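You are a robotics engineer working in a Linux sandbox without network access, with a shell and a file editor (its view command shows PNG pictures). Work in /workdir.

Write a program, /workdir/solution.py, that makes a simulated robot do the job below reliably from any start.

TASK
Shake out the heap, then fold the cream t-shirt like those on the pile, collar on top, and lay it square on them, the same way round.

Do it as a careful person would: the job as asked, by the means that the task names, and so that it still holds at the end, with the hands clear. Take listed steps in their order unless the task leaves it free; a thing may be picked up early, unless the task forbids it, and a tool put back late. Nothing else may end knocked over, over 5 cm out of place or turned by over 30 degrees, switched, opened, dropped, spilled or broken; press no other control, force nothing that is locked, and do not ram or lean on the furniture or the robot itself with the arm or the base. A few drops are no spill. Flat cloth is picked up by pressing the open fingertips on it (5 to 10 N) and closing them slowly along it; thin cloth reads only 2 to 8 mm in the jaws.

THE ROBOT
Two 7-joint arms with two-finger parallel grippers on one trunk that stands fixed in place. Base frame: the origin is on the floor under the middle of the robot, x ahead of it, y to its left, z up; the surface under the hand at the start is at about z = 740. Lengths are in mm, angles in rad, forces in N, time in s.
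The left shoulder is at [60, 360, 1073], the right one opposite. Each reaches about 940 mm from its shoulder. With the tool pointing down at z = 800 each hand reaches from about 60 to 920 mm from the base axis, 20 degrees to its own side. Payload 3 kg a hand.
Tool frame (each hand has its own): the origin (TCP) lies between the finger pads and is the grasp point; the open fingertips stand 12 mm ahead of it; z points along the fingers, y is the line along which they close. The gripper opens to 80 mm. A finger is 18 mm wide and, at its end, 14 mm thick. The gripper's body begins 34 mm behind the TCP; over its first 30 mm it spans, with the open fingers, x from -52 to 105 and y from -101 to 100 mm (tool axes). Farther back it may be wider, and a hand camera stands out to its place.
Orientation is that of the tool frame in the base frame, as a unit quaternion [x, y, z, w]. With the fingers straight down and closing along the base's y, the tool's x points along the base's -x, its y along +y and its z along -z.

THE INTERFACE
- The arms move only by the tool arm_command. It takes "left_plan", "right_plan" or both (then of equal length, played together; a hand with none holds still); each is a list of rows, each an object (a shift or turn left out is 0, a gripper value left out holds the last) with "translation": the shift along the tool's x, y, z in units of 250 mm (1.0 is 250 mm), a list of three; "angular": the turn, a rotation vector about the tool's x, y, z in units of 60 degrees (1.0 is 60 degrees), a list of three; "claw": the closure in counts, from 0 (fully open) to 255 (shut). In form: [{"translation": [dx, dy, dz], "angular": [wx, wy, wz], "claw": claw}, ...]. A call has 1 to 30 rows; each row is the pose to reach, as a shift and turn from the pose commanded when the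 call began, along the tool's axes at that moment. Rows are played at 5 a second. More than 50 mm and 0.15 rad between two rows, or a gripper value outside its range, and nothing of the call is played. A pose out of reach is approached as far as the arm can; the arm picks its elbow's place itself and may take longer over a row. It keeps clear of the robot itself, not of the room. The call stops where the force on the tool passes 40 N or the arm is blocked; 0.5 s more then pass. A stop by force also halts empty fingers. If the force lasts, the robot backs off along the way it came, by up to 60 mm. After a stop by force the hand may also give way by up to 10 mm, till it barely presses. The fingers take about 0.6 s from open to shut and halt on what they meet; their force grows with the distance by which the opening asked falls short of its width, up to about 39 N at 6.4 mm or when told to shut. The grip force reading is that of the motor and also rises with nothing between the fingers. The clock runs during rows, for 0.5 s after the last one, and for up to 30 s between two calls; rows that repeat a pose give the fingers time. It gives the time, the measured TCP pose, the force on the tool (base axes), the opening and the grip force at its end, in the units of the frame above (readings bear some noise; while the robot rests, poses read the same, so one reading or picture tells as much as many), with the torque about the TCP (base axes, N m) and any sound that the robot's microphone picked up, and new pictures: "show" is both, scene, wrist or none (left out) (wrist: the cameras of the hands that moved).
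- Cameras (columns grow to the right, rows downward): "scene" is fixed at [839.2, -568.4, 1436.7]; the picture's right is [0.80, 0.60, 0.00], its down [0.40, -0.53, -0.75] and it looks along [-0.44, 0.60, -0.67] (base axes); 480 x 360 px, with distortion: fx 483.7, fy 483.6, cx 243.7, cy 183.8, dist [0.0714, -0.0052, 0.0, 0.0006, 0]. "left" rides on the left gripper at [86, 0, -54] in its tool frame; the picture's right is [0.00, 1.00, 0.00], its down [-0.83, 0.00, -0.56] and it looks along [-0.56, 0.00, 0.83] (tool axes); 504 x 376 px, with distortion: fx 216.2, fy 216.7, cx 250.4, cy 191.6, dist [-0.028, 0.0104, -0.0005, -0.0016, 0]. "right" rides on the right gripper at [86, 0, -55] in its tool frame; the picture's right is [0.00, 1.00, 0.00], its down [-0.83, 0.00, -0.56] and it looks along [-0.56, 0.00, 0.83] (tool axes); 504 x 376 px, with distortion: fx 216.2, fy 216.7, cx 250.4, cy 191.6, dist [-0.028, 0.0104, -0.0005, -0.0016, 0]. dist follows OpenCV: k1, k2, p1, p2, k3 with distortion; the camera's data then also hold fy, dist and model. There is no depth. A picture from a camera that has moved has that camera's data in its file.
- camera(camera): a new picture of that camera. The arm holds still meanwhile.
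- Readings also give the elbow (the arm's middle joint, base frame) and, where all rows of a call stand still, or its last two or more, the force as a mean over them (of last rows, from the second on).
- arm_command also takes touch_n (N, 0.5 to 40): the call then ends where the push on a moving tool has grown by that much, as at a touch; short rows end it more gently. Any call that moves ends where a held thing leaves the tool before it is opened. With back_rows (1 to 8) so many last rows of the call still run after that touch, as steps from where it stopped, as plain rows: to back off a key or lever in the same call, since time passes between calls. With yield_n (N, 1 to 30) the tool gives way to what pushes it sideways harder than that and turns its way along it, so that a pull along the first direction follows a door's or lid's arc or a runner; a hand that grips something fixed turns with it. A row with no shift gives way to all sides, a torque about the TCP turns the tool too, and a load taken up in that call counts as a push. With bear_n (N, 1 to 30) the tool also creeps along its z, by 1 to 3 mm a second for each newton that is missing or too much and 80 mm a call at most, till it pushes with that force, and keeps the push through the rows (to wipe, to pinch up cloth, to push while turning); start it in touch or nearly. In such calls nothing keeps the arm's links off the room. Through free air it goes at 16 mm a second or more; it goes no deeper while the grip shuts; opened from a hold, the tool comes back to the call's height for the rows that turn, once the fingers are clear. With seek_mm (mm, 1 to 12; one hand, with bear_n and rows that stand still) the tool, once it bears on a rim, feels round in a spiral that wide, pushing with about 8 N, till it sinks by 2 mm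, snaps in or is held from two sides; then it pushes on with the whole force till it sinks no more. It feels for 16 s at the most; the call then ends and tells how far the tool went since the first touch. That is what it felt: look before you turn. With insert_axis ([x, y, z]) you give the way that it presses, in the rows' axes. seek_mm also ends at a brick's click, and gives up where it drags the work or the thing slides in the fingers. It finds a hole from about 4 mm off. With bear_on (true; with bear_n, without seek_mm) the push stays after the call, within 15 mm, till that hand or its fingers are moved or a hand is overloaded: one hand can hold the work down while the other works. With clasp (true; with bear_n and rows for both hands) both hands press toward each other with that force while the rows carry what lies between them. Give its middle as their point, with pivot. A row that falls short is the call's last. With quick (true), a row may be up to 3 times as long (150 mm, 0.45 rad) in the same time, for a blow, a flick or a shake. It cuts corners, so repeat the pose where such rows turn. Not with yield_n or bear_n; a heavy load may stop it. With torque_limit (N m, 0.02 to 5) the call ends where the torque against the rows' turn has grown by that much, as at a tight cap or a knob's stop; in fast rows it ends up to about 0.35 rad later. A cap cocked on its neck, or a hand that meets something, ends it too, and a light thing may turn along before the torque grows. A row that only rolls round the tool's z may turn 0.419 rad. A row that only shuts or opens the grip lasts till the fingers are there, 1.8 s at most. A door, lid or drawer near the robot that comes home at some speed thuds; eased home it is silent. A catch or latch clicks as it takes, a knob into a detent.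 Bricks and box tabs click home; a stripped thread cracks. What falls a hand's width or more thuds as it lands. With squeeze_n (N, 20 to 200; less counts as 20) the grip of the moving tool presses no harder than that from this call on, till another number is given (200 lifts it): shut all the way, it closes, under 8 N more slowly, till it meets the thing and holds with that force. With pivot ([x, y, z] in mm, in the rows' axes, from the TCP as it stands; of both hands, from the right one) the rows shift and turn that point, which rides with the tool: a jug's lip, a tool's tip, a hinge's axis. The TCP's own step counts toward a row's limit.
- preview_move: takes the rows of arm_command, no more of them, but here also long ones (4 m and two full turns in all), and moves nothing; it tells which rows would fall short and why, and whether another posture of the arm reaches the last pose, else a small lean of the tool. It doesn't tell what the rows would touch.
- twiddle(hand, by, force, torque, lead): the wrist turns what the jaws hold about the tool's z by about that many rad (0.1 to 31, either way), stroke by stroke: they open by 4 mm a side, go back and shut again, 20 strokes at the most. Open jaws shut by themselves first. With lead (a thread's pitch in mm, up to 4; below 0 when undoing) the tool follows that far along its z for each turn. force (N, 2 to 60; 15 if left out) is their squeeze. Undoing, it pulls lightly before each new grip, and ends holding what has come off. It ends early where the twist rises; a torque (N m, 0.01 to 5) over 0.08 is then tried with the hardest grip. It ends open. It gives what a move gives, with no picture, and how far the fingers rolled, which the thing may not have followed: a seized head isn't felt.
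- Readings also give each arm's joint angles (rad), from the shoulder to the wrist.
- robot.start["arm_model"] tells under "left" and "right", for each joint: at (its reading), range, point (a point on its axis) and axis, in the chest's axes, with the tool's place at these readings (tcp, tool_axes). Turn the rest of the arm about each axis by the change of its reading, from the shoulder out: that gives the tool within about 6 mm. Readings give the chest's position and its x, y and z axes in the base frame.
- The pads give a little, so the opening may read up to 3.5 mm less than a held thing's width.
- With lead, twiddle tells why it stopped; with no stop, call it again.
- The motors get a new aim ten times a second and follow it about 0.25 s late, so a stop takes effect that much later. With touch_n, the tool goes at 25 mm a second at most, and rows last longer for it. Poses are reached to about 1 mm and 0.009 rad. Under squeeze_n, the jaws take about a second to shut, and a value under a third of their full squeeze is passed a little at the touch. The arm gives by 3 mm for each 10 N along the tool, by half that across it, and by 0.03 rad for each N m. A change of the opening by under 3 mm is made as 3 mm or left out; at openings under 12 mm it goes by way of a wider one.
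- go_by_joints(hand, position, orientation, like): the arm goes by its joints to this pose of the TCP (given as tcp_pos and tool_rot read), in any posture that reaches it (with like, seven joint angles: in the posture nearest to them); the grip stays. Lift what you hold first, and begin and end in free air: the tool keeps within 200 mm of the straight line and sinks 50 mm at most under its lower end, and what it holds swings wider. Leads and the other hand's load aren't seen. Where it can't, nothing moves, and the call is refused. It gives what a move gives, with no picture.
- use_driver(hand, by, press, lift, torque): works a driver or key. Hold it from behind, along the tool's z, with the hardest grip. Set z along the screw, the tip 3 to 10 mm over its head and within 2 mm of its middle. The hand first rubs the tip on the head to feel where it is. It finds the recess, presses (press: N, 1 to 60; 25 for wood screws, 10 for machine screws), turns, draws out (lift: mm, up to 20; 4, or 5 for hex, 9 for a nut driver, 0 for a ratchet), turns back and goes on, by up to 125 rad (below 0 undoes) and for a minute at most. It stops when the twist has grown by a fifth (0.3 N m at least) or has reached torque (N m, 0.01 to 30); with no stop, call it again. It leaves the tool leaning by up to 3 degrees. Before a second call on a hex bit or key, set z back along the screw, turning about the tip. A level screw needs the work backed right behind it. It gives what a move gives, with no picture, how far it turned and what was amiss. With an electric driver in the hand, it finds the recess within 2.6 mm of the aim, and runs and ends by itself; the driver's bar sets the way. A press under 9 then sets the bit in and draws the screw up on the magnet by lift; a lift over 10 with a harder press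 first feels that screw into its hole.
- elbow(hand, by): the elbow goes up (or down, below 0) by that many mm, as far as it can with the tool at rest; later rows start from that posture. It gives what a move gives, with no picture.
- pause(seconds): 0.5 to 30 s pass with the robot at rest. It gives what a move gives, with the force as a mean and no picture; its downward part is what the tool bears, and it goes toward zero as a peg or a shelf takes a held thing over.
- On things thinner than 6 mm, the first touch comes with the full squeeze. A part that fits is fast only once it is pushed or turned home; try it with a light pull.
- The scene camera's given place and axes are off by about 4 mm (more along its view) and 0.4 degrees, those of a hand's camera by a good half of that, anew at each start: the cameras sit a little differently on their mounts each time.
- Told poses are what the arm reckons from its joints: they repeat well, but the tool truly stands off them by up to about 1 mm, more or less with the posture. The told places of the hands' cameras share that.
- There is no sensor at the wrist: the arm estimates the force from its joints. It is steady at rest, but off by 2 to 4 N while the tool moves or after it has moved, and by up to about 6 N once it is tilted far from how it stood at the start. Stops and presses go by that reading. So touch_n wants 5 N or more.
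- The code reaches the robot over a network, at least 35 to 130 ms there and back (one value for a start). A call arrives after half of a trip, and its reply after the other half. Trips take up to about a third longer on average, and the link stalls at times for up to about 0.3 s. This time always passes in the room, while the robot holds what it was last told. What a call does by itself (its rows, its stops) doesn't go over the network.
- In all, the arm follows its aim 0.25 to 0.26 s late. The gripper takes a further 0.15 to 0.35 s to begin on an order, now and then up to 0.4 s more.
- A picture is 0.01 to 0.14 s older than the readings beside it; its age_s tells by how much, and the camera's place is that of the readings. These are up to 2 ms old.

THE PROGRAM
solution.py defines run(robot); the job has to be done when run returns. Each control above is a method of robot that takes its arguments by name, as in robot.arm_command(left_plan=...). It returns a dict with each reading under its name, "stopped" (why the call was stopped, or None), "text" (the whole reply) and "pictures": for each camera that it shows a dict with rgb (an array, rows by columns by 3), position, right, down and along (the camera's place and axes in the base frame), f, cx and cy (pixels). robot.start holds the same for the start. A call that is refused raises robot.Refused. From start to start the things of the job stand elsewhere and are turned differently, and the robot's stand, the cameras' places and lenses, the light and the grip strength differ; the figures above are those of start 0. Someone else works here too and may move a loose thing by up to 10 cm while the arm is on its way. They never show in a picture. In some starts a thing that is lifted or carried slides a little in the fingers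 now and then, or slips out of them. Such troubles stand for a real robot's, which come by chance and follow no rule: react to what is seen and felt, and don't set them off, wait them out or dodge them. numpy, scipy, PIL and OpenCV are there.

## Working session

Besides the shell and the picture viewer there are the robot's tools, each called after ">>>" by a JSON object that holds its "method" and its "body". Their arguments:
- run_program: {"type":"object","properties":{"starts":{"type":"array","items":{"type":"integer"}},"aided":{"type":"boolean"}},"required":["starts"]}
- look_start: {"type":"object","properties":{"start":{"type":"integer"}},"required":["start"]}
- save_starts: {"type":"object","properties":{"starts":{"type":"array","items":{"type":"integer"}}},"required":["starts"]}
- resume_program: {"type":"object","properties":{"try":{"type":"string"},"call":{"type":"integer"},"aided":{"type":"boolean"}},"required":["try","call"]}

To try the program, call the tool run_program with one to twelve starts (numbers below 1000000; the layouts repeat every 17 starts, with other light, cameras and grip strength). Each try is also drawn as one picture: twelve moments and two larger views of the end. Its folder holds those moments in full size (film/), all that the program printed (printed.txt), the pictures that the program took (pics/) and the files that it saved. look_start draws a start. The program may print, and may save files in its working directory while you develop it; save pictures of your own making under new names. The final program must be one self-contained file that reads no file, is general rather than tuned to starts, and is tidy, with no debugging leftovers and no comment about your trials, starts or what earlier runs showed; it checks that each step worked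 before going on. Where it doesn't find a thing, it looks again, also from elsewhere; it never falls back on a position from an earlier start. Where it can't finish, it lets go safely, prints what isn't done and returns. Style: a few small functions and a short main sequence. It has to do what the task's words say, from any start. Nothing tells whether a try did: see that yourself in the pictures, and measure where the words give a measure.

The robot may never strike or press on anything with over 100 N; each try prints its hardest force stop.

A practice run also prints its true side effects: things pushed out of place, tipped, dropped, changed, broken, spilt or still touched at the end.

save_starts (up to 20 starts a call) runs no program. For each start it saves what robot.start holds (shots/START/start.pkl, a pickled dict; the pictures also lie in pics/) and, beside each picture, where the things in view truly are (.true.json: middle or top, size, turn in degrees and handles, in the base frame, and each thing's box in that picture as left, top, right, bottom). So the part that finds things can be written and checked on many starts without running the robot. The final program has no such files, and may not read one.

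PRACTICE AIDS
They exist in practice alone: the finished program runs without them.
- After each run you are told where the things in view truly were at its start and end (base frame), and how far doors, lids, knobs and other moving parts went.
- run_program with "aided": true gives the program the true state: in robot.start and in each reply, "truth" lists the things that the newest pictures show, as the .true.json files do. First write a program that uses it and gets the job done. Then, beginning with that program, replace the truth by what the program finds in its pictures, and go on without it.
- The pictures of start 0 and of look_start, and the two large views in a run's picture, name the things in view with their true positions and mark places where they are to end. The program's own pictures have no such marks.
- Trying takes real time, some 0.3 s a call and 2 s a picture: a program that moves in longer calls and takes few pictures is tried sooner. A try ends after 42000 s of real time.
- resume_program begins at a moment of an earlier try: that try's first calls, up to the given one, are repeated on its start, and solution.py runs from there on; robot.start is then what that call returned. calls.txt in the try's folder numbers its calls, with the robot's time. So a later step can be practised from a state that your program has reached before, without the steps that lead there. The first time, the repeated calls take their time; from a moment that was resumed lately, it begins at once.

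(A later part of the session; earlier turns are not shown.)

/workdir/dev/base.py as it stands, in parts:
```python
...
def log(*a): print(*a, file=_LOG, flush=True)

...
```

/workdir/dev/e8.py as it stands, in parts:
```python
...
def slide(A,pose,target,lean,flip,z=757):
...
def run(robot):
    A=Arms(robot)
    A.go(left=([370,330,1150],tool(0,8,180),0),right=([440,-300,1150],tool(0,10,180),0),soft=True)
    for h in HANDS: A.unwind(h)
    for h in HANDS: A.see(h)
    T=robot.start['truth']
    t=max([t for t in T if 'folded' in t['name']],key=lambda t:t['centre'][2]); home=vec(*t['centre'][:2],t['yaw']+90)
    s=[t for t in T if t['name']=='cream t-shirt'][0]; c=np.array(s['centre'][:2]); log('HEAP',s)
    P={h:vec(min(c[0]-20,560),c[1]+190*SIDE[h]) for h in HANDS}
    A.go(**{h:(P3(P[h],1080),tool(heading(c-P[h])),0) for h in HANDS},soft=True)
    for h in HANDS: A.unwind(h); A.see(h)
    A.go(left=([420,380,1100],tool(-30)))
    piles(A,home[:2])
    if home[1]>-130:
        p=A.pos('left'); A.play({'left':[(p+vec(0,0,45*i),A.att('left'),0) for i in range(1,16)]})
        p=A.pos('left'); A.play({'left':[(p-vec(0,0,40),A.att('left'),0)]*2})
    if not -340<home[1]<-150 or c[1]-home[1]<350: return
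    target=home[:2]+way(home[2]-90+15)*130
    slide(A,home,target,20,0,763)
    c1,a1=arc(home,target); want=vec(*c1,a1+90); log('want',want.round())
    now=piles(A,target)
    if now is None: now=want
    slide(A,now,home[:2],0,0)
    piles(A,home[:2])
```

>>> {"method": "run_program", "body": {"starts": [14,9,2,4,15,6,13,7,10,11,0,3], "aided": true}}

```text
start 14: the program ran to its end; ended at 43 s after 22 calls; force stops 1, the hardest at 40 N; side effects: none; picture: runs/019_start14/film.png
truly, at the start (base frame, mm): cream t-shirt middle [547.0, 103.0, 773.0], its own corners (two of the hem, then the upper outer ends) [[536.0, 53.0, 775.0], [520.0, 71.0, 741.0], [541.0, 143.0, 741.0], [607.0, -1.0, 751.0]], the middle of its top edge [608.0, 117.0, 742.0], 17% lying open; small green olive panel middle [424.0, 557.0, 800.0], turned -90.0 degrees; small blue lily panel middle [494.0, 585.0, 800.0], turned -90.0 degrees; folded cream t-shirt middle [544.0, -327.0, 771.0], turned -78.0 degrees; small red jug panel middle [564.0, 613.0, 800.0], turned -90.0 degrees; folded cream t-shirt middle [555.0, -315.0, 750.0], turned -81.0 degrees
truly, at the end (base frame, mm): cream t-shirt middle [547.0, 103.0, 773.0], its own corners (two of the hem, then the upper outer ends) [[536.0, 53.0, 775.0], [520.0, 71.0, 741.0], [541.0, 143.0, 741.0], [607.0, -1.0, 751.0]], the middle of its top edge [608.0, 117.0, 742.0], 17% lying open; folded cream t-shirt middle [543.0, -328.0, 771.0], turned -82.0 degrees; folded cream t-shirt middle [557.0, -323.0, 750.0], turned -83.0 degrees

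start 9: the program ran to its end; ended at 43 s after 22 calls; force stops 1, the hardest at 42 N; side effects: none; picture: runs/019_start9/film.png
truly, at the start (base frame, mm): cream t-shirt middle [507.0, 130.0, 773.0], its own corners (two of the hem, then the upper outer ends) [[482.0, 85.0, 775.0], [472.0, 108.0, 741.0], [514.0, 170.0, 741.0], [533.0, 13.0, 751.0]], the middle of its top edge [570.0, 124.0, 742.0], 18% lying open; small green olive panel middle [424.0, 607.0, 800.0], turned -90.0 degrees; small blue lily panel middle [494.0, 635.0, 800.0], turned -90.0 degrees; small red jug panel middle [564.0, 663.0, 800.0], turned -90.0 degrees; folded cream t-shirt middle [498.0, -287.0, 771.0], turned -71.0 degrees; folded cream t-shirt middle [506.0, -275.0, 750.0], turned -73.0 degrees
truly, at the end (base frame, mm): cream t-shirt middle [507.0, 130.0, 773.0], its own corners (two of the hem, then the upper outer ends) [[482.0, 85.0, 775.0], [472.0, 108.0, 741.0], [514.0, 170.0, 741.0], [533.0, 13.0, 751.0]], the middle of its top edge [570.0, 124.0, 742.0], 18% lying open; folded cream t-shirt middle [494.0, -290.0, 771.0], turned -71.0 degrees; folded cream t-shirt middle [507.0, -286.0, 750.0], turned -73.0 degrees

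start 2: the program ran to its end; ended at 44 s after 22 calls; force stops 1, the hardest at 40 N; side effects: none; picture: runs/019_start2/film.png
truly, at the start (base frame, mm): cream t-shirt middle [604.0, 213.0, 773.0], its own corners (two of the hem, then the upper outer ends) [[599.0, 162.0, 775.0], [580.0, 179.0, 741.0], [594.0, 252.0, 741.0], [675.0, 116.0, 751.0]], the middle of its top edge [664.0, 233.0, 742.0], 17% lying open; folded cream t-shirt middle [531.0, -206.0, 771.0], turned -100.0 degrees; folded cream t-shirt middle [540.0, -210.0, 750.0], turned -102.0 degrees; small green olive panel middle [474.0, 657.0, 800.0], turned -90.0 degrees; brass finial nut middle [384.0, 660.0, 754.0], turned 90.0 degrees
truly, at the end (base frame, mm): cream t-shirt middle [604.0, 213.0, 773.0], its own corners (two of the hem, then the upper outer ends) [[599.0, 162.0, 775.0], [580.0, 179.0, 741.0], [594.0, 252.0, 741.0], [675.0, 116.0, 751.0]], the middle of its top edge [664.0, 233.0, 742.0], 17% lying open; folded cream t-shirt middle [525.0, -207.0, 771.0], turned -93.0 degrees; folded cream t-shirt middle [532.0, -213.0, 750.0], turned -95.0 degrees

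start 4: the program ran to its end; ended at 42 s after 22 calls; force stops 0; side effects: none; picture: runs/019_start4/film.png
truly, at the start (base frame, mm): cream t-shirt middle [568.0, 240.0, 773.0], its own corners (two of the hem, then the upper outer ends) [[548.0, 193.0, 775.0], [536.0, 214.0, 741.0], [569.0, 281.0, 741.0], [608.0, 127.0, 751.0]], the middle of its top edge [631.0, 243.0, 742.0], 17% lying open; folded cream t-shirt middle [580.0, -185.0, 771.0], turned -93.0 degrees; folded cream t-shirt middle [589.0, -184.0, 750.0], turned -95.0 degrees; small green olive panel middle [424.0, 657.0, 800.0], turned -90.0 degrees; brass finial nut middle [334.0, 660.0, 754.0], turned 90.0 degrees; small blue lily panel middle [494.0, 685.0, 800.0], turned -90.0 degrees
truly, at the end (base frame, mm): cream t-shirt middle [568.0, 240.0, 773.0], its own corners (two of the hem, then the upper outer ends) [[548.0, 193.0, 775.0], [536.0, 214.0, 741.0], [569.0, 281.0, 741.0], [608.0, 127.0, 751.0]], the middle of its top edge [631.0, 243.0, 742.0], 17% lying open; folded cream t-shirt middle [575.0, -188.0, 771.0], turned -86.0 degrees; folded cream t-shirt middle [587.0, -188.0, 750.0], turned -87.0 degrees

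start 15: the program crashed; ended at 18 s after 12 calls; force stops 0; side effects: none; picture: runs/019_start15/film.png
truly, at the start (base frame, mm): cream t-shirt middle [565.0, 250.0, 773.0], its own corners (two of the hem, then the upper outer ends) [[545.0, 203.0, 775.0], [532.0, 225.0, 741.0], [567.0, 291.0, 741.0], [604.0, 137.0, 751.0]], the middle of its top edge [628.0, 252.0, 742.0], 18% lying open; folded cream t-shirt middle [552.0, -162.0, 771.0], turned -105.0 degrees; folded cream t-shirt middle [562.0, -162.0, 750.0], turned -108.0 degrees; small green olive panel middle [424.0, 657.0, 800.0], turned -90.0 degrees; small blue lily panel middle [494.0, 685.0, 800.0], turned -90.0 degrees; small red jug panel middle [564.0, 713.0, 800.0], turned -90.0 degrees; brass finial nut middle [334.0, 660.0, 754.0], turned 90.0 degrees
truly, at the end (base frame, mm): cream t-shirt middle [565.0, 250.0, 773.0], its own corners (two of the hem, then the upper outer ends) [[545.0, 203.0, 775.0], [532.0, 225.0, 741.0], [567.0, 291.0, 741.0], [604.0, 137.0, 751.0]], the middle of its top edge [628.0, 252.0, 742.0], 18% lying open; folded cream t-shirt middle [562.0, -162.0, 750.0], turned -108.0 degrees; folded cream t-shirt middle [552.0, -162.0, 771.0], turned -105.0 degrees
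Traceback (most recent call last):
  File "solution.py", line 149, in run
    slide(A,home,target,20,0,763)
    ~~~~~^^^^^^^^^^^^^^^^^^^^^^^^
  File "solution.py", line 127, in slide
    A.go(right=at(0,35,z),step=12)
    ~~~~^^^^^^^^^^^^^^^^^^^^^^^^^^
  File "solution.py", line 91, in go
    return self.play(paths, **kw)
           ~~~~~~~~~^^^^^^^^^^^^^
  File "solution.py", line 60, in play
    self.last = self.robot.arm_command(**plans, **opt)
                ~~~~~~~~~~~~~~~~~~~~~~^^^^^^^^^^^^^^^^
Refused: row 1 steps farther than a row can; nothing moved

start 6: the program ran to its end; ended at 43 s after 22 calls; force stops 0; side effects: none; picture: runs/019_start6/film.png
truly, at the start (base frame, mm): cream t-shirt middle [572.0, 191.0, 773.0], its own corners (two of the hem, then the upper outer ends) [[547.0, 146.0, 775.0], [537.0, 169.0, 741.0], [578.0, 231.0, 741.0], [600.0, 74.0, 751.0]], the middle of its top edge [635.0, 186.0, 742.0], 17% lying open; small green olive panel middle [474.0, 657.0, 800.0], turned -90.0 degrees; small blue lily panel middle [544.0, 685.0, 800.0], turned -90.0 degrees; brass finial nut middle [384.0, 660.0, 754.0], turned 90.0 degrees; small red jug panel middle [614.0, 713.0, 800.0], turned -90.0 degrees; folded cream t-shirt middle [548.0, -174.0, 771.0], turned -98.0 degrees; brass finial nut middle [384.0, 725.0, 754.0], turned 90.0 degrees; folded cream t-shirt middle [557.0, -179.0, 750.0], turned -100.0 degrees
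truly, at the end (base frame, mm): cream t-shirt middle [572.0, 191.0, 773.0], its own corners (two of the hem, then the upper outer ends) [[547.0, 146.0, 775.0], [537.0, 169.0, 741.0], [578.0, 231.0, 741.0], [600.0, 74.0, 751.0]], the middle of its top edge [635.0, 186.0, 742.0], 17% lying open; folded cream t-shirt middle [543.0, -175.0, 771.0], turned -90.0 degrees; folded cream t-shirt middle [551.0, -179.0, 750.0], turned -92.0 degrees

start 13: the program ran to its end; ended at 11 s after 9 calls; force stops 0; side effects: none; picture: runs/019_start13/film.png
truly, at the start (base frame, mm): cream t-shirt middle [559.0, 141.0, 773.0], its own corners (two of the hem, then the upper outer ends) [[535.0, 96.0, 775.0], [524.0, 118.0, 741.0], [564.0, 181.0, 741.0], [588.0, 25.0, 751.0]], the middle of its top edge [622.0, 137.0, 742.0], 18% lying open; small blue lily panel middle [494.0, 585.0, 800.0], turned -90.0 degrees; small green olive panel middle [424.0, 557.0, 800.0], turned -90.0 degrees; small red jug panel middle [564.0, 613.0, 800.0], turned -90.0 degrees; folded cream t-shirt middle [419.0, -190.0, 771.0], turned -108.0 degrees; folded cream t-shirt middle [429.0, -190.0, 750.0], turned -110.0 degrees
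truly, at the end (base frame, mm): cream t-shirt middle [559.0, 141.0, 773.0], its own corners (two of the hem, then the upper outer ends) [[535.0, 96.0, 775.0], [524.0, 118.0, 741.0], [564.0, 181.0, 741.0], [588.0, 25.0, 751.0]], the middle of its top edge [622.0, 137.0, 742.0], 18% lying open; folded cream t-shirt middle [419.0, -190.0, 771.0], turned -108.0 degrees; folded cream t-shirt middle [429.0, -190.0, 750.0], turned -110.0 degrees

start 7: the program ran to its end; ended at 16 s after 11 calls; force stops 0; side effects: none; picture: runs/019_start7/film.png
truly, at the start (base frame, mm): cream t-shirt middle [585.0, 279.0, 773.0], its own corners (two of the hem, then the upper outer ends) [[545.0, 246.0, 775.0], [544.0, 271.0, 741.0], [605.0, 314.0, 741.0], [567.0, 160.0, 751.0]], the middle of its top edge [642.0, 251.0, 742.0], 18% lying open; folded cream t-shirt middle [482.0, -125.0, 771.0], turned -111.0 degrees; folded cream t-shirt middle [492.0, -123.0, 750.0], turned -114.0 degrees; small green olive panel middle [424.0, 707.0, 800.0], turned -90.0 degrees; small blue lily panel middle [494.0, 735.0, 800.0], turned -90.0 degrees; brass finial nut middle [334.0, 710.0, 754.0], turned 90.0 degrees
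truly, at the end (base frame, mm): cream t-shirt middle [585.0, 279.0, 773.0], its own corners (two of the hem, then the upper outer ends) [[545.0, 246.0, 775.0], [544.0, 271.0, 741.0], [605.0, 314.0, 741.0], [567.0, 160.0, 751.0]], the middle of its top edge [642.0, 251.0, 742.0], 18% lying open; folded cream t-shirt middle [482.0, -125.0, 771.0], turned -111.0 degrees; folded cream t-shirt middle [492.0, -123.0, 750.0], turned -114.0 degrees

start 10: the program ran to its end; ended at 16 s after 11 calls; force stops 0; side effects: none; picture: runs/019_start10/film.png
truly, at the start (base frame, mm): cream t-shirt middle [544.0, 329.0, 773.0], its own corners (two of the hem, then the upper outer ends) [[525.0, 281.0, 775.0], [512.0, 303.0, 741.0], [544.0, 370.0, 741.0], [586.0, 217.0, 751.0]], the middle of its top edge [607.0, 333.0, 742.0], 18% lying open; small green olive panel middle [424.0, 707.0, 800.0], turned -90.0 degrees; folded cream t-shirt middle [598.0, -57.0, 771.0], turned -69.0 degrees; small blue lily panel middle [494.0, 735.0, 800.0], turned -90.0 degrees; folded cream t-shirt middle [606.0, -46.0, 750.0], turned -71.0 degrees; brass finial nut middle [334.0, 710.0, 754.0], turned 90.0 degrees; small red jug panel middle [564.0, 763.0, 800.0], turned -90.0 degrees; brass finial nut middle [334.0, 775.0, 754.0], turned 90.0 degrees
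truly, at the end (base frame, mm): cream t-shirt middle [544.0, 329.0, 773.0], its own corners (two of the hem, then the upper outer ends) [[525.0, 281.0, 775.0], [512.0, 303.0, 741.0], [544.0, 370.0, 741.0], [586.0, 217.0, 751.0]], the middle of its top edge [607.0, 333.0, 742.0], 18% lying open; folded cream t-shirt middle [598.0, -57.0, 771.0], turned -69.0 degrees; folded cream t-shirt middle [606.0, -46.0, 750.0], turned -71.0 degrees

start 11: the program ran to its end; ended at 11 s after 9 calls; force stops 0; side effects: none; picture: runs/019_start11/film.png
truly, at the start (base frame, mm): cream t-shirt middle [557.0, 62.0, 773.0], its own corners (two of the hem, then the upper outer ends) [[523.0, 23.0, 775.0], [518.0, 48.0, 741.0], [572.0, 100.0, 741.0], [558.0, -58.0, 751.0]], the middle of its top edge [617.0, 43.0, 742.0], 18% lying open; small green olive panel middle [424.0, 557.0, 800.0], turned -90.0 degrees; small blue lily panel middle [494.0, 585.0, 800.0], turned -90.0 degrees; small red jug panel middle [564.0, 613.0, 800.0], turned -90.0 degrees; folded cream t-shirt middle [592.0, -210.0, 771.0], turned -74.0 degrees; folded cream t-shirt middle [602.0, -197.0, 750.0], turned -76.0 degrees
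truly, at the end (base frame, mm): cream t-shirt middle [557.0, 62.0, 773.0], its own corners (two of the hem, then the upper outer ends) [[523.0, 23.0, 775.0], [518.0, 48.0, 741.0], [572.0, 100.0, 741.0], [558.0, -58.0, 751.0]], the middle of its top edge [617.0, 43.0, 742.0], 18% lying open; folded cream t-shirt middle [592.0, -210.0, 771.0], turned -74.0 degrees; folded cream t-shirt middle [602.0, -197.0, 750.0], turned -76.0 degrees

start 0: the program ran to its end; ended at 13 s after 9 calls; force stops 0; side effects: none; picture: runs/019_start0/film.png
truly, at the start (base frame, mm): cream t-shirt middle [598.0, -161.0, 773.0], its own corners (two of the hem, then the upper outer ends) [[569.0, -204.0, 775.0], [561.0, -180.0, 741.0], [608.0, -122.0, 741.0], [614.0, -280.0, 751.0]], the middle of its top edge [661.0, -173.0, 742.0], 17% lying open; small blue lily panel middle [594.0, 285.0, 800.0], turned -90.0 degrees; small green olive panel middle [524.0, 257.0, 800.0], turned -90.0 degrees; small red jug panel middle [664.0, 313.0, 800.0], turned -90.0 degrees; folded cream t-shirt middle [543.0, -515.0, 771.0], turned -81.0 degrees; folded cream t-shirt middle [555.0, -504.0, 750.0], turned -84.0 degrees; brass finial nut middle [434.0, 260.0, 754.0], turned 90.0 degrees; brass finial nut middle [434.0, 325.0, 754.0], turned 90.0 degrees
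truly, at the end (base frame, mm): cream t-shirt middle [598.0, -161.0, 773.0], its own corners (two of the hem, then the upper outer ends) [[569.0, -204.0, 775.0], [561.0, -180.0, 741.0], [608.0, -122.0, 741.0], [614.0, -280.0, 751.0]], the middle of its top edge [661.0, -173.0, 742.0], 17% lying open; folded cream t-shirt middle [543.0, -515.0, 771.0], turned -81.0 degrees; folded cream t-shirt middle [555.0, -504.0, 750.0], turned -84.0 degrees; small green olive panel middle [524.0, 257.0, 800.0], turned -90.0 degrees; brass finial nut middle [434.0, 325.0, 754.0], turned 90.0 degrees; small blue lily panel middle [594.0, 285.0, 800.0], turned -90.0 degrees; brass finial nut middle [434.0, 260.0, 754.0], turned 90.0 degrees; gilt cornice middle [469.0, 540.0, 748.0], turned -90.0 degrees; small red jug panel middle [664.0, 313.0, 800.0], turned -90.0 degrees; gilt gable middle [399.0, 600.0, 767.0], turned -90.0 degrees; green marble plinth middle [569.0, 540.0, 823.0], turned -90.0 degrees

start 3: the program ran to its end; ended at 13 s after 9 calls; force stops 0; side effects: none; picture: runs/019_start3/film.png
truly, at the start (base frame, mm): cream t-shirt middle [589.0, -283.0, 773.0], its own corners (two of the hem, then the upper outer ends) [[555.0, -322.0, 775.0], [550.0, -297.0, 741.0], [604.0, -245.0, 741.0], [590.0, -403.0, 751.0]], the middle of its top edge [649.0, -301.0, 742.0], 17% lying open; small green olive panel middle [474.0, 207.0, 800.0], turned -90.0 degrees; brass finial nut middle [384.0, 210.0, 754.0], turned 90.0 degrees; folded cream t-shirt middle [481.0, -605.0, 771.0], turned -97.0 degrees; small blue lily panel middle [544.0, 235.0, 800.0], turned -90.0 degrees; folded cream t-shirt middle [491.0, -608.0, 750.0], turned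 -99.0 degrees; brass finial nut middle [384.0, 275.0, 754.0], turned 90.0 degrees; small red jug panel middle [614.0, 263.0, 800.0], turned -90.0 degrees
truly, at the end (base frame, mm): cream t-shirt middle [589.0, -283.0, 773.0], its own corners (two of the hem, then the upper outer ends) [[555.0, -322.0, 775.0], [550.0, -297.0, 741.0], [604.0, -245.0, 741.0], [590.0, -403.0, 751.0]], the middle of its top edge [649.0, -301.0, 742.0], 17% lying open; folded cream t-shirt middle [481.0, -605.0, 771.0], turned -97.0 degrees; folded cream t-shirt middle [491.0, -608.0, 750.0], turned -99.0 degrees
```

```bash
cd /workdir; for n in 14 9 2 4 15 10; do echo == $n; tail -n +9 runs/019_start$n/log.txt | cut -c1-250; done; grep -B22 "stopped" runs/019_start2/text.txt | grep -E "right|stopped"; tail -45 runs/019_start10/text.txt | grep -v right_; tail -20 runs/019_start15/text.txt
```

```text
== 14
[11.0 r8] r [565, -327, 1080] w79.9 g0.0 f[-1.9, 0.3, 0.8] 
pic right
PILE [([544.0, -327.0, 771.0], -78.0), ([555.0, -315.0, 750.0], -81.0)]
[16.4 r14] r [512, -174, 800] w79.9 g0.0 f[-1.2, 0.9, 1.2] 
[17.8 r3] r [512, -176, 763] w79.9 g0.1 f[-1.6, -0.2, 1.1] 
[20.3 r9] r [511, -276, 766] w79.9 g0.0 f[-0.4, -0.1, 0.0] stopped in row 10 (right hand): the force on the tool passed its limit at 40 N (the readin
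[22.0 r5] r [482, -310, 930] w79.9 g0.1 f[-1.4, 0.4, -0.8] 
want [ 603. -443.   42.]
[24.8 r6] r [622, -443, 1080] w79.9 g0.1 f[-1.4, -0.3, -0.9] 
unwind right [0.77, 0.51, -1.12, 1.62, 0.34, 1.63, -0.41] [-0.162, 0.276, 0.035, 1.635, -0.047, 1.574, -0.119] 2.7
pic right
PILE [([573.0, -408.0, 771.0], -54.0), ([575.0, -390.0, 750.0], -61.0)]
[32.5 r13] r [662, -530, 800] w79.9 g0.1 f[-0.8, -0.5, 1.9] 
[33.9 r4] r [663, -532, 758] w79.9 g0.1 f[0.8, 0.2, 1.0] 
[37.4 r17] r [551, -443, 756] w79.9 g0.1 f[0.7, -0.2, 0.3] 
[39.0 r4] r [555, -504, 931] w79.9 g0.1 f[-0.6, -0.2, -0.9] 
[42.5 r11] r [564, -326, 1079] w79.9 g0.0 f[0.8, -0.6, 0.1] 
pic right
PILE [([543.0, -328.0, 771.0], -82.0), ([557.0, -323.0, 750.0], -83.0)]
== 9
[11.1 r8] r [518, -288, 1080] w80.0 g0.1 f[0.9, -0.2, 1.1] 
pic right
PILE [([498.0, -287.0, 771.0], -71.0), ([506.0, -275.0, 750.0], -73.0)]
[16.7 r12] r [447, -140, 800] w80.0 g0.1 f[2.0, -0.6, 0.6] 
[18.1 r3] r [448, -141, 763] w80.0 g0.0 f[1.4, -0.2, 1.2] 
[20.9 r10] r [464, -266, 767] w80.0 g0.2 f[2.1, 0.2, 1.0] stopped in row 12 (right hand): the force on the tool passed its limit at 42 N (the readin
[22.6 r7] r [434, -276, 930] w80.0 g0.1 f[1.5, 0.3, 0.3] 
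want [ 571. -395.   49.]
[25.4 r5] r [591, -395, 1080] w80.0 g0.1 f[2.0, -0.3, -0.2] 
unwind right [-1.13, 0.4, 1.24, 1.78, -0.33, 1.59, 0.2] [-0.11, 0.164, 0.056, 1.787, -0.024, 1.541, -0.045] 2.7
pic right
PILE [([538.0, -366.0, 771.0], -50.0), ([541.0, -354.0, 750.0], -55.0)]
[33.2 r12] r [637, -482, 800] w80.0 g0.0 f[1.4, -0.1, 0.4] 
[34.5 r3] r [635, -483, 757] w80.0 g0.0 f[0.7, -1.4, 1.2] 
[37.7 r14] r [526, -402, 757] w80.0 g0.2 f[0.6, -0.7, 0.6] 
[39.2 r5] r [539, -459, 930] w80.0 g0.0 f[0.9, -0.6, 0.4] 
[43.0 r12] r [520, -286, 1080] w80.0 g0.1 f[1.0, -1.4, 1.2] 
pic right
PILE [([494.0, -290.0, 771.0], -71.0), ([507.0, -286.0, 750.0], -73.0)]
== 2
[11.3 r7] r [551, -207, 1081] w80.0 g0.1 f[0.2, 2.4, -0.3] 
pic right
PILE [([531.0, -206.0, 771.0], -100.0), ([540.0, -210.0, 750.0], -102.0)]
[15.9 r10] r [556, -53, 799] w80.0 g0.1 f[-0.5, 1.9, 0.4] 
[17.4 r3] r [559, -54, 763] w80.0 g0.1 f[0.0, 1.7, 0.3] 
[20.9 r16] r [503, -205, 767] w80.0 g0.0 f[-0.3, 1.2, 0.1] stopped in row 15 (right hand): the force on the tool passed its limit at 40 N (the readin
[22.3 r4] r [481, -167, 930] w80.0 g0.1 f[0.6, 0.3, -0.1] 
want [ 542. -336.   20.]
[25.5 r7] r [563, -334, 1082] w80.0 g0.1 f[-2.4, 2.4, 0.8] 
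unwind right [1.94, -0.29, -1.78, 1.89, -0.22, 1.54, 0.25] [0.159, 0.077, -0.113, 1.899, 0.014, 1.517, 0.045] 3.8
pic right
PILE [([538.0, -316.0, 771.0], -75.0), ([548.0, -305.0, 750.0], -78.0)]
[33.8 r8] r [578, -461, 799] w80.0 g0.1 f[1.6, -0.1, 2.0] 
[35.2 r3] r [577, -463, 756] w80.0 g0.1 f[-1.1, 0.5, 1.0] 
[38.7 r12] r [515, -322, 758] w80.0 g0.0 f[1.5, -1.6, -1.1] 
[40.3 r4] r [508, -383, 930] w80.0 g0.1 f[1.8, 0.5, -0.7] 
[43.5 r8] r [551, -204, 1080] w80.0 g0.0 f[-2.5, -0.3, 0.3] 
pic right
PILE [([525.0, -207.0, 771.0], -93.0), ([532.0, -213.0, 750.0], -95.0)]
== 4
[10.9 r9] r [600, -185, 1081] w80.0 g0.1 f[-0.5, 0.8, -0.6] 
pic right
PILE [([580.0, -185.0, 771.0], -93.0), ([589.0, -184.0, 750.0], -95.0)]
[15.2 r10] r [589, -30, 801] w80.0 g0.1 f[1.0, -0.7, -0.7] 
[16.5 r3] r [587, -30, 763] w80.0 g0.0 f[1.8, -1.4, -0.1] 
[20.1 r17] r [553, -203, 768] w79.8 g0.0 f[0.2, 4.7, 10.9] 
[21.6 r5] r [524, -155, 925] w80.0 g0.0 f[1.3, -1.4, -2.3] 
want [ 607. -312.   27.]
[24.7 r7] r [626, -311, 1081] w80.0 g0.0 f[-0.7, 0.1, -0.4] 
unwind right [0.89, 0.44, -0.98, 1.62, 0.32, 1.63, -0.15] [0.094, 0.276, -0.023, 1.632, 0.033, 1.578, 0.072] 2.3
pic right
PILE [([606.0, -305.0, 771.0], -65.0), ([614.0, -298.0, 750.0], -68.0)]
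[31.6 r9] r [671, -443, 800] w80.0 g0.0 f[0.2, -0.3, 0.2] 
[33.0 r3] r [670, -442, 756] w80.0 g0.1 f[0.5, 0.0, 0.5] 
[36.5 r16] r [579, -303, 758] w80.0 g0.0 f[1.5, -2.3, -0.4] 
[38.1 r4] r [578, -362, 930] w80.0 g0.0 f[0.7, -0.6, -1.3] 
[41.4 r8] r [602, -184, 1080] w80.0 g0.0 f[-0.5, -0.1, 0.1] 
pic right
PILE [([575.0, -188.0, 771.0], -86.0), ([587.0, -188.0, 750.0], -87.0)]
== 15
[11.4 r7] r [573, -162, 1081] w80.0 g0.0 f[-0.3, -0.9, -0.1] 
pic right
PILE [([552.0, -162.0, 771.0], -105.0), ([562.0, -162.0, 750.0], -108.0)]
[16.2 r11] r [591, -12, 800] w80.0 g0.0 f[-1.0, -0.6, 1.1] 
[17.5 r4] r [591, -13, 799] w80.0 g0.1 f[-0.3, 0.5, -0.9]  right hand out of reach, approached as far as the arm can: row 2 (row 2: joint 2, 7 at its end (1 is at the shoulder); short by 1.0 mm and 0.07 rad)
== 10
[11.6 r7] r [618, -57, 1080] w80.1 g0.1 f[0.7, 1.5, 0.5] 
pic right
PILE [([598.0, -57.0, 771.0], -69.0), ([606.0, -46.0, 750.0], -71.0)]
[14.8 r8] l [420, 377, 1532] w80.1 g0.1 f[0.2, -0.2, -2.4]  left hand out of reach, approached as far as the arm can: row 10 (row 10: the arm is stretched; short by 19.0 mm and 0.0 rad)
[16.2 r3] l [420, 378, 1491] w80.1 g0.0 f[0.8, -0.4, -0.1] 
right_tcp_pos: [503.0, -205.4, 766.8]
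right_tool_rot: [0.585, 0.791, -0.109, 0.141]
right_contact_force: [-0.3, 1.2, 0.1]
right_moment: [-0.43, -0.11, -0.14]
right_width: 80.0
right_finger_force: 0.0
right_joint angles: [1.517, 0.834, -0.916, 2.377, 0.74, 0.469, 1.304]
right_elbow: [140.1, -95.9, 1248.0]
right joints allow a turn about the tool's z of: [1.047, -6.109]
stopped in row 15 (right hand): the force on the tool passed its limit at 40 N (the readings are from after the stop); the commanded pose is now the measured one 
chest axes: [[1.0, -0.0001, 0.0001], [0.0001, 1.0, 0.0], [-0.0001, 0.0, 1.0]] 
----
clock: 14.8
left_tcp_pos: [420.0, 377.2, 1531.8]
left_tool_rot: [0.259, 0.966, 0.0, 0.0]
left_contact_force: [0.2, -0.2, -2.4]
left_moment: [-0.14, -0.08, 0.06]
left_width: 80.1
left_finger_force: 0.1
left_joint angles: [-0.206, 0.113, 0.211, 0.508, -0.042, 2.524, -0.553]
left_elbow: [177.1, 367.0, 1378.2]
left hand out of reach, approached as far as the arm can: row 10 (row 10: the arm is stretched; short by 19.0 mm and 0.0 rad)
left joints allow a turn about the tool's z of: [3.142, -2.618]
chest position: [0.2, -0.1, 1073.0]
chest axes: [[1.0, 0.0, -0.0001], [0.0, 1.0, 0.0], [0.0001, 0.0, 1.0]] 
----
clock: 16.2
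left_tcp_pos: [420.4, 378.0, 1491.1]
left_tool_rot: [0.259, 0.966, -0.001, -0.001]
left_contact_force: [0.8, -0.4, -0.1]
left_moment: [-0.05, -0.01, 0.02]
left_width: 80.1
left_finger_force: 0.0
left_joint angles: [-0.412, -0.206, 0.265, 1.112, 0.066, 2.231, -0.635]
left_elbow: [80.8, 345.2, 1399.1]
left joints allow a turn about the tool's z of: [2.967, -2.793]
chest position: [0.1, -0.0, 1073.0]
chest axes: [[1.0, 0.0, 0.0], [0.0, 1.0, -0.0001], [0.0, 0.0001, 1.0]] 
----
left_tool_rot: [0.258, 0.966, -0.001, 0.002]
left_contact_force: [0.6, -2.0, 1.8]
left_moment: [0.33, 0.16, 0.08]
left_width: 80.0
left_finger_force: 0.0
left_joint angles: [0.019, -0.613, -0.068, 2.576, -0.038, 1.175, -0.545]
left_elbow: [-54.1, 367.9, 1378.9]
right_tcp_pos: [590.8, -13.4, 799.1]
right_tool_rot: [0.837, 0.519, -0.125, 0.119]
right_contact_force: [-0.3, 0.5, -0.9]
right_moment: [0.05, -0.18, 0.07]
right_width: 80.0
right_finger_force: 0.1
right_joint angles: [1.574, 1.723, -1.555, 1.522, 1.391, 1.649, 2.072]
right_elbow: [140.9, -48.0, 1024.0]
right hand out of reach, approached as far as the arm can: row 2 (row 2: joint 2, 7 at its end (1 is at the shoulder); short by 1.0 mm and 0.07 rad)
right joints allow a turn about the tool's z of: [0.0, -6.283]
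chest position: [-0.1, -0.1, 1073.0]
chest axes: [[1.0, 0.0001, 0.0], [-0.0001, 1.0, 0.0], [0.0, 0.0, 1.0]] 
----
```

```bash
cd /workdir; python3 - <<'E'
s=open('dev/e8.py').read()
s=s.replace("slide(A,home,target,20,0,763)","lean,z=[(25,757),(20,757),(28,756),(24,755.5)][int(robot.start['left_tcp_pos'][0])%4]; log('kind',lean,z)\n    slide(A,home,target,lean,180,z)")
s=s.replace("home[2]-90+15)*130","home[2]-90+8)*150")
a=s.index("    if home[1]>-130"); b=s.index("    if not -340")
s=s[:a]+s[b:]
open('dev/e8.py','w').write(s)
E
cat dev/base.py dev/e8.py > solution.py; python3 dev/mock.py solution.py 14 2 4 15 6 2>&1 | cut -c1-200
```

```text
start 14: 42s 18 calls
start 2: 39s 18 calls
start 4: 40s 18 calls
start 15: 39s 18 calls
start 6: 40s 18 calls
```

>>> {"method": "run_program", "body": {"starts": [31,48,65,18,21,38,15,6,5,8,12,16], "aided": true}}

```text
start 31: the program ran to its end; ended at 41 s after 21 calls; force stops 0; side effects: none; picture: runs/020_start31/film.png
truly, at the start (base frame, mm): cream t-shirt middle [547.0, 103.0, 773.0], its own corners (two of the hem, then the upper outer ends) [[536.0, 53.0, 775.0], [520.0, 71.0, 741.0], [541.0, 143.0, 741.0], [607.0, -1.0, 751.0]], the middle of its top edge [608.0, 117.0, 742.0], 17% lying open; folded cream t-shirt middle [544.0, -327.0, 771.0], turned -78.0 degrees; folded cream t-shirt middle [555.0, -315.0, 750.0], turned -81.0 degrees; small blue lily panel middle [494.0, 585.0, 800.0], turned -90.0 degrees; small green olive panel middle [424.0, 557.0, 800.0], turned -90.0 degrees; small red jug panel middle [564.0, 613.0, 800.0], turned -90.0 degrees
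truly, at the end (base frame, mm): cream t-shirt middle [547.0, 103.0, 773.0], its own corners (two of the hem, then the upper outer ends) [[536.0, 53.0, 775.0], [520.0, 71.0, 741.0], [541.0, 143.0, 741.0], [607.0, -1.0, 751.0]], the middle of its top edge [608.0, 117.0, 742.0], 17% lying open; folded cream t-shirt middle [537.0, -331.0, 771.0], turned -71.0 degrees; folded cream t-shirt middle [548.0, -327.0, 750.0], turned -73.0 degrees; small green olive panel middle [424.0, 557.0, 800.0], turned -90.0 degrees; small blue lily panel middle [494.0, 585.0, 800.0], turned -90.0 degrees; brass finial nut middle [334.0, 560.0, 754.0], turned 90.0 degrees; small red jug panel middle [564.0, 613.0, 800.0], turned -90.0 degrees; brass finial nut middle [334.0, 625.0, 754.0], turned 90.0 degrees

start 48: the program ran to its end; ended at 44 s after 21 calls; force stops 0; side effects: none; picture: runs/020_start48/film.png
truly, at the start (base frame, mm): cream t-shirt middle [547.0, 103.0, 773.0], its own corners (two of the hem, then the upper outer ends) [[536.0, 53.0, 775.0], [520.0, 71.0, 741.0], [541.0, 143.0, 741.0], [607.0, -1.0, 751.0]], the middle of its top edge [608.0, 117.0, 742.0], 17% lying open; small blue lily panel middle [494.0, 585.0, 800.0], turned -90.0 degrees; folded cream t-shirt middle [544.0, -327.0, 771.0], turned -78.0 degrees; small green olive panel middle [424.0, 557.0, 800.0], turned -90.0 degrees; small red jug panel middle [564.0, 613.0, 800.0], turned -90.0 degrees; folded cream t-shirt middle [555.0, -315.0, 750.0], turned -81.0 degrees
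truly, at the end (base frame, mm): cream t-shirt middle [547.0, 103.0, 773.0], its own corners (two of the hem, then the upper outer ends) [[536.0, 53.0, 775.0], [520.0, 71.0, 741.0], [541.0, 143.0, 741.0], [607.0, -1.0, 751.0]], the middle of its top edge [608.0, 117.0, 742.0], 17% lying open; folded cream t-shirt middle [539.0, -329.0, 771.0], turned -71.0 degrees; folded cream t-shirt middle [550.0, -325.0, 750.0], turned -73.0 degrees; small green olive panel middle [424.0, 557.0, 800.0], turned -90.0 degrees; small blue lily panel middle [494.0, 585.0, 800.0], turned -90.0 degrees; brass finial nut middle [334.0, 560.0, 754.0], turned 90.0 degrees; small red jug panel middle [564.0, 613.0, 800.0], turned -90.0 degrees; brass finial nut middle [334.0, 625.0, 754.0], turned 90.0 degrees

start 65: the program ran to its end; ended at 45 s after 21 calls; force stops 0; side effects: none; picture: runs/020_start65/film.png
truly, at the start (base frame, mm): cream t-shirt middle [547.0, 103.0, 773.0], its own corners (two of the hem, then the upper outer ends) [[536.0, 53.0, 775.0], [520.0, 71.0, 741.0], [541.0, 143.0, 741.0], [607.0, -1.0, 751.0]], the middle of its top edge [608.0, 117.0, 742.0], 17% lying open; small green olive panel middle [424.0, 557.0, 800.0], turned -90.0 degrees; small blue lily panel middle [494.0, 585.0, 800.0], turned -90.0 degrees; small red jug panel middle [564.0, 613.0, 800.0], turned -90.0 degrees; folded cream t-shirt middle [544.0, -327.0, 771.0], turned -78.0 degrees; folded cream t-shirt middle [555.0, -315.0, 750.0], turned -81.0 degrees
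truly, at the end (base frame, mm): cream t-shirt middle [547.0, 103.0, 773.0], its own corners (two of the hem, then the upper outer ends) [[536.0, 53.0, 775.0], [520.0, 71.0, 741.0], [541.0, 143.0, 741.0], [607.0, -1.0, 751.0]], the middle of its top edge [608.0, 117.0, 742.0], 17% lying open; folded cream t-shirt middle [540.0, -328.0, 771.0], turned -71.0 degrees; folded cream t-shirt middle [551.0, -324.0, 750.0], turned -73.0 degrees

start 18: the program ran to its end; ended at 13 s after 9 calls; force stops 0; side effects: none; picture: runs/020_start18/film.png
truly, at the start (base frame, mm): cream t-shirt middle [592.0, -62.0, 773.0], its own corners (two of the hem, then the upper outer ends) [[581.0, -112.0, 775.0], [565.0, -93.0, 741.0], [587.0, -22.0, 741.0], [651.0, -167.0, 751.0]], the middle of its top edge [654.0, -49.0, 742.0], 18% lying open; folded cream t-shirt middle [477.0, -438.0, 771.0], turned -108.0 degrees; small green olive panel middle [424.0, 357.0, 800.0], turned -90.0 degrees; folded cream t-shirt middle [487.0, -437.0, 750.0], turned -111.0 degrees; small blue lily panel middle [494.0, 385.0, 800.0], turned -90.0 degrees; small red jug panel middle [564.0, 413.0, 800.0], turned -90.0 degrees
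truly, at the end (base frame, mm): cream t-shirt middle [592.0, -62.0, 773.0], its own corners (two of the hem, then the upper outer ends) [[581.0, -112.0, 775.0], [565.0, -93.0, 741.0], [587.0, -22.0, 741.0], [651.0, -167.0, 751.0]], the middle of its top edge [654.0, -49.0, 742.0], 18% lying open; folded cream t-shirt middle [477.0, -438.0, 771.0], turned -108.0 degrees; folded cream t-shirt middle [487.0, -437.0, 750.0], turned -111.0 degrees

start 21: the program ran to its end; ended at 40 s after 21 calls; force stops 0; side effects: none; picture: runs/020_start21/film.png
truly, at the start (base frame, mm): cream t-shirt middle [568.0, 240.0, 773.0], its own corners (two of the hem, then the upper outer ends) [[548.0, 193.0, 775.0], [536.0, 214.0, 741.0], [569.0, 281.0, 741.0], [608.0, 127.0, 751.0]], the middle of its top edge [631.0, 243.0, 742.0], 17% lying open; small green olive panel middle [424.0, 657.0, 800.0], turned -90.0 degrees; folded cream t-shirt middle [580.0, -185.0, 771.0], turned -93.0 degrees; folded cream t-shirt middle [589.0, -184.0, 750.0], turned -95.0 degrees; small blue lily panel middle [494.0, 685.0, 800.0], turned -90.0 degrees; brass finial nut middle [334.0, 660.0, 754.0], turned 90.0 degrees; small red jug panel middle [564.0, 713.0, 800.0], turned -90.0 degrees; brass finial nut middle [334.0, 725.0, 754.0], turned 90.0 degrees
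truly, at the end (base frame, mm): cream t-shirt middle [568.0, 240.0, 773.0], its own corners (two of the hem, then the upper outer ends) [[548.0, 193.0, 775.0], [536.0, 214.0, 741.0], [569.0, 281.0, 741.0], [608.0, 127.0, 751.0]], the middle of its top edge [631.0, 243.0, 742.0], 17% lying open; folded cream t-shirt middle [575.0, -186.0, 771.0], turned -88.0 degrees; folded cream t-shirt middle [585.0, -187.0, 750.0], turned -89.0 degrees

start 38: the program ran to its end; ended at 41 s after 21 calls; force stops 0; side effects: none; picture: runs/020_start38/film.png
truly, at the start (base frame, mm): cream t-shirt middle [568.0, 241.0, 773.0], its own corners (two of the hem, then the upper outer ends) [[548.0, 193.0, 775.0], [535.0, 215.0, 741.0], [569.0, 281.0, 741.0], [608.0, 127.0, 751.0]], the middle of its top edge [631.0, 243.0, 742.0], 17% lying open; small green olive panel middle [424.0, 657.0, 800.0], turned -90.0 degrees; folded cream t-shirt middle [580.0, -184.0, 771.0], turned -93.0 degrees; folded cream t-shirt middle [589.0, -184.0, 750.0], turned -95.0 degrees; small blue lily panel middle [494.0, 685.0, 800.0], turned -90.0 degrees; brass finial nut middle [334.0, 660.0, 754.0], turned 90.0 degrees; small red jug panel middle [564.0, 713.0, 800.0], turned -90.0 degrees
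truly, at the end (base frame, mm): cream t-shirt middle [568.0, 241.0, 773.0], its own corners (two of the hem, then the upper outer ends) [[548.0, 193.0, 775.0], [535.0, 215.0, 741.0], [569.0, 281.0, 741.0], [608.0, 127.0, 751.0]], the middle of its top edge [631.0, 243.0, 742.0], 17% lying open; folded cream t-shirt middle [574.0, -186.0, 771.0], turned -88.0 degrees; folded cream t-shirt middle [585.0, -187.0, 750.0], turned -89.0 degrees

start 15: the program ran to its end; ended at 40 s after 21 calls; force stops 0; side effects: none; picture: runs/020_start15/film.png
truly, at the start (base frame, mm): cream t-shirt middle [565.0, 250.0, 773.0], its own corners (two of the hem, then the upper outer ends) [[545.0, 203.0, 775.0], [532.0, 225.0, 741.0], [567.0, 291.0, 741.0], [604.0, 137.0, 751.0]], the middle of its top edge [628.0, 252.0, 742.0], 18% lying open; folded cream t-shirt middle [552.0, -162.0, 771.0], turned -105.0 degrees; folded cream t-shirt middle [562.0, -162.0, 750.0], turned -108.0 degrees; small green olive panel middle [424.0, 657.0, 800.0], turned -90.0 degrees; small blue lily panel middle [494.0, 685.0, 800.0], turned -90.0 degrees; small red jug panel middle [564.0, 713.0, 800.0], turned -90.0 degrees; brass finial nut middle [334.0, 660.0, 754.0], turned 90.0 degrees
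truly, at the end (base frame, mm): cream t-shirt middle [565.0, 250.0, 773.0], its own corners (two of the hem, then the upper outer ends) [[545.0, 203.0, 775.0], [532.0, 225.0, 741.0], [567.0, 291.0, 741.0], [604.0, 137.0, 751.0]], the middle of its top edge [628.0, 252.0, 742.0], 18% lying open; folded cream t-shirt middle [546.0, -163.0, 771.0], turned -99.0 degrees; folded cream t-shirt middle [554.0, -175.0, 750.0], turned -100.0 degrees

start 6: the program ran to its end; ended at 40 s after 21 calls; force stops 0; side effects: none; picture: runs/020_start6/film.png
truly, at the start (base frame, mm): cream t-shirt middle [572.0, 191.0, 773.0], its own corners (two of the hem, then the upper outer ends) [[547.0, 146.0, 775.0], [537.0, 169.0, 741.0], [578.0, 231.0, 741.0], [600.0, 74.0, 751.0]], the middle of its top edge [635.0, 186.0, 742.0], 17% lying open; small green olive panel middle [474.0, 657.0, 800.0], turned -90.0 degrees; small blue lily panel middle [544.0, 685.0, 800.0], turned -90.0 degrees; brass finial nut middle [384.0, 660.0, 754.0], turned 90.0 degrees; small red jug panel middle [614.0, 713.0, 800.0], turned -90.0 degrees; folded cream t-shirt middle [548.0, -174.0, 771.0], turned -98.0 degrees; brass finial nut middle [384.0, 725.0, 754.0], turned 90.0 degrees; folded cream t-shirt middle [557.0, -179.0, 750.0], turned -100.0 degrees
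truly, at the end (base frame, mm): cream t-shirt middle [572.0, 191.0, 773.0], its own corners (two of the hem, then the upper outer ends) [[547.0, 146.0, 775.0], [537.0, 169.0, 741.0], [578.0, 231.0, 741.0], [600.0, 74.0, 751.0]], the middle of its top edge [635.0, 186.0, 742.0], 17% lying open; folded cream t-shirt middle [543.0, -175.0, 771.0], turned -92.0 degrees; folded cream t-shirt middle [551.0, -181.0, 750.0], turned -94.0 degrees

start 5: the program ran to its end; ended at 11 s after 9 calls; force stops 0; side effects: none; picture: runs/020_start5/film.png
truly, at the start (base frame, mm): cream t-shirt middle [598.0, -161.0, 773.0], its own corners (two of the hem, then the upper outer ends) [[583.0, -211.0, 775.0], [569.0, -191.0, 741.0], [595.0, -121.0, 741.0], [650.0, -269.0, 751.0]], the middle of its top edge [660.0, -152.0, 742.0], 18% lying open; small blue lily panel middle [544.0, 335.0, 800.0], turned -90.0 degrees; small red jug panel middle [614.0, 363.0, 800.0], turned -90.0 degrees; folded cream t-shirt middle [647.0, -552.0, 771.0], turned -120.0 degrees; folded cream t-shirt middle [657.0, -549.0, 750.0], turned -123.0 degrees
truly, at the end (base frame, mm): cream t-shirt middle [598.0, -161.0, 773.0], its own corners (two of the hem, then the upper outer ends) [[583.0, -211.0, 775.0], [569.0, -191.0, 741.0], [595.0, -121.0, 741.0], [650.0, -269.0, 751.0]], the middle of its top edge [660.0, -152.0, 742.0], 18% lying open; folded cream t-shirt middle [647.0, -552.0, 771.0], turned -120.0 degrees; folded cream t-shirt middle [657.0, -549.0, 750.0], turned -123.0 degrees

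start 8: the program ran to its end; ended at 13 s after 9 calls; force stops 0; side effects: none; picture: runs/020_start8/film.png
truly, at the start (base frame, mm): cream t-shirt middle [591.0, -298.0, 773.0], its own corners (two of the hem, then the upper outer ends) [[575.0, -347.0, 775.0], [561.0, -327.0, 741.0], [589.0, -257.0, 741.0], [640.0, -407.0, 751.0]], the middle of its top edge [654.0, -291.0, 742.0], 17% lying open; small green olive panel middle [524.0, 157.0, 800.0], turned -90.0 degrees; small blue lily panel middle [594.0, 185.0, 800.0], turned -90.0 degrees; brass finial nut middle [434.0, 160.0, 754.0], turned 90.0 degrees; folded cream t-shirt middle [623.0, -598.0, 771.0], turned -58.0 degrees; folded cream t-shirt middle [628.0, -589.0, 750.0], turned -61.0 degrees; small red jug panel middle [664.0, 213.0, 800.0], turned -90.0 degrees; brass finial nut middle [434.0, 225.0, 754.0], turned 90.0 degrees
truly, at the end (base frame, mm): cream t-shirt middle [591.0, -298.0, 773.0], its own corners (two of the hem, then the upper outer ends) [[575.0, -347.0, 775.0], [561.0, -327.0, 741.0], [589.0, -257.0, 741.0], [640.0, -407.0, 751.0]], the middle of its top edge [654.0, -291.0, 742.0], 17% lying open; folded cream t-shirt middle [623.0, -598.0, 771.0], turned -58.0 degrees; folded cream t-shirt middle [628.0, -589.0, 750.0], turned -61.0 degrees; gilt cornice middle [469.0, 440.0, 748.0], turned -90.0 degrees; gilt gable middle [399.0, 500.0, 767.0], turned -90.0 degrees; green marble plinth middle [569.0, 440.0, 823.0], turned -90.0 degrees; brass finial nut middle [434.0, 225.0, 754.0], turned 90.0 degrees; small green olive panel middle [524.0, 157.0, 800.0], turned -90.0 degrees; small blue lily panel middle [594.0, 185.0, 800.0], turned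 -90.0 degrees; red column middle [464.0, 640.0, 790.0], turned -90.0 degrees; brass finial nut middle [434.0, 160.0, 754.0], turned 90.0 degrees; blue column middle [519.0, 640.0, 790.0], turned -90.0 degrees

start 12: the program ran to its end; ended at 11 s after 9 calls; force stops 0; side effects: none; picture: runs/020_start12/film.png
truly, at the start (base frame, mm): cream t-shirt middle [595.0, -132.0, 773.0], its own corners (two of the hem, then the upper outer ends) [[564.0, -174.0, 775.0], [557.0, -150.0, 741.0], [606.0, -93.0, 741.0], [607.0, -252.0, 751.0]], the middle of its top edge [657.0, -145.0, 742.0], 18% lying open; folded cream t-shirt middle [491.0, -555.0, 771.0], turned -112.0 degrees; folded cream t-shirt middle [501.0, -552.0, 750.0], turned -114.0 degrees; small green olive panel middle [424.0, 357.0, 800.0], turned -90.0 degrees; small blue lily panel middle [494.0, 385.0, 800.0], turned -90.0 degrees; small red jug panel middle [564.0, 413.0, 800.0], turned -90.0 degrees
truly, at the end (base frame, mm): cream t-shirt middle [595.0, -132.0, 773.0], its own corners (two of the hem, then the upper outer ends) [[564.0, -174.0, 775.0], [557.0, -150.0, 741.0], [606.0, -93.0, 741.0], [607.0, -252.0, 751.0]], the middle of its top edge [657.0, -145.0, 742.0], 18% lying open; small green olive panel middle [424.0, 357.0, 800.0], turned -90.0 degrees; small blue lily panel middle [494.0, 385.0, 800.0], turned -90.0 degrees; folded cream t-shirt middle [491.0, -555.0, 771.0], turned -112.0 degrees; folded cream t-shirt middle [501.0, -552.0, 750.0], turned -114.0 degrees; small red jug panel middle [564.0, 413.0, 800.0], turned -90.0 degrees; brass finial nut middle [334.0, 360.0, 754.0], turned 90.0 degrees; brass finial nut middle [334.0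, 425.0, 754.0], turned 90.0 degrees; green marble plinth middle [469.0, 640.0, 823.0], turned -90.0 degrees; gilt cornice middle [369.0, 640.0, 748.0], turned -90.0 degrees

start 16: the program ran to its end; ended at 12 s after 9 calls; force stops 0; side effects: none; picture: runs/020_start16/film.png
truly, at the start (base frame, mm): cream t-shirt middle [524.0, -61.0, 773.0], its own corners (two of the hem, then the upper outer ends) [[492.0, -102.0, 775.0], [486.0, -77.0, 741.0], [537.0, -23.0, 741.0], [531.0, -181.0, 751.0]], the middle of its top edge [586.0, -77.0, 742.0], 18% lying open; folded cream t-shirt middle [498.0, -436.0, 771.0], turned -104.0 degrees; folded cream t-shirt middle [508.0, -438.0, 750.0], turned -107.0 degrees; small blue lily panel middle [494.0, 385.0, 800.0], turned -90.0 degrees; small red jug panel middle [564.0, 413.0, 800.0], turned -90.0 degrees; small green olive panel middle [424.0, 357.0, 800.0], turned -90.0 degrees
truly, at the end (base frame, mm): cream t-shirt middle [524.0, -61.0, 773.0], its own corners (two of the hem, then the upper outer ends) [[492.0, -102.0, 775.0], [486.0, -77.0, 741.0], [537.0, -23.0, 741.0], [531.0, -181.0, 751.0]], the middle of its top edge [586.0, -77.0, 742.0], 18% lying open; small green olive panel middle [424.0, 357.0, 800.0], turned -90.0 degrees; small blue lily panel middle [494.0, 385.0, 800.0], turned -90.0 degrees; folded cream t-shirt middle [498.0, -436.0, 771.0], turned -104.0 degrees; folded cream t-shirt middle [508.0, -438.0, 750.0], turned -107.0 degrees; small red jug panel middle [564.0, 413.0, 800.0], turned -90.0 degrees; brass finial nut middle [334.0, 360.0, 754.0], turned 90.0 degrees; brass finial nut middle [334.0, 425.0, 754.0], turned 90.0 degrees; green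 marble plinth middle [469.0, 640.0, 823.0], turned -90.0 degrees; gilt cornice middle [369.0, 640.0, 748.0], turned -90.0 degrees
```

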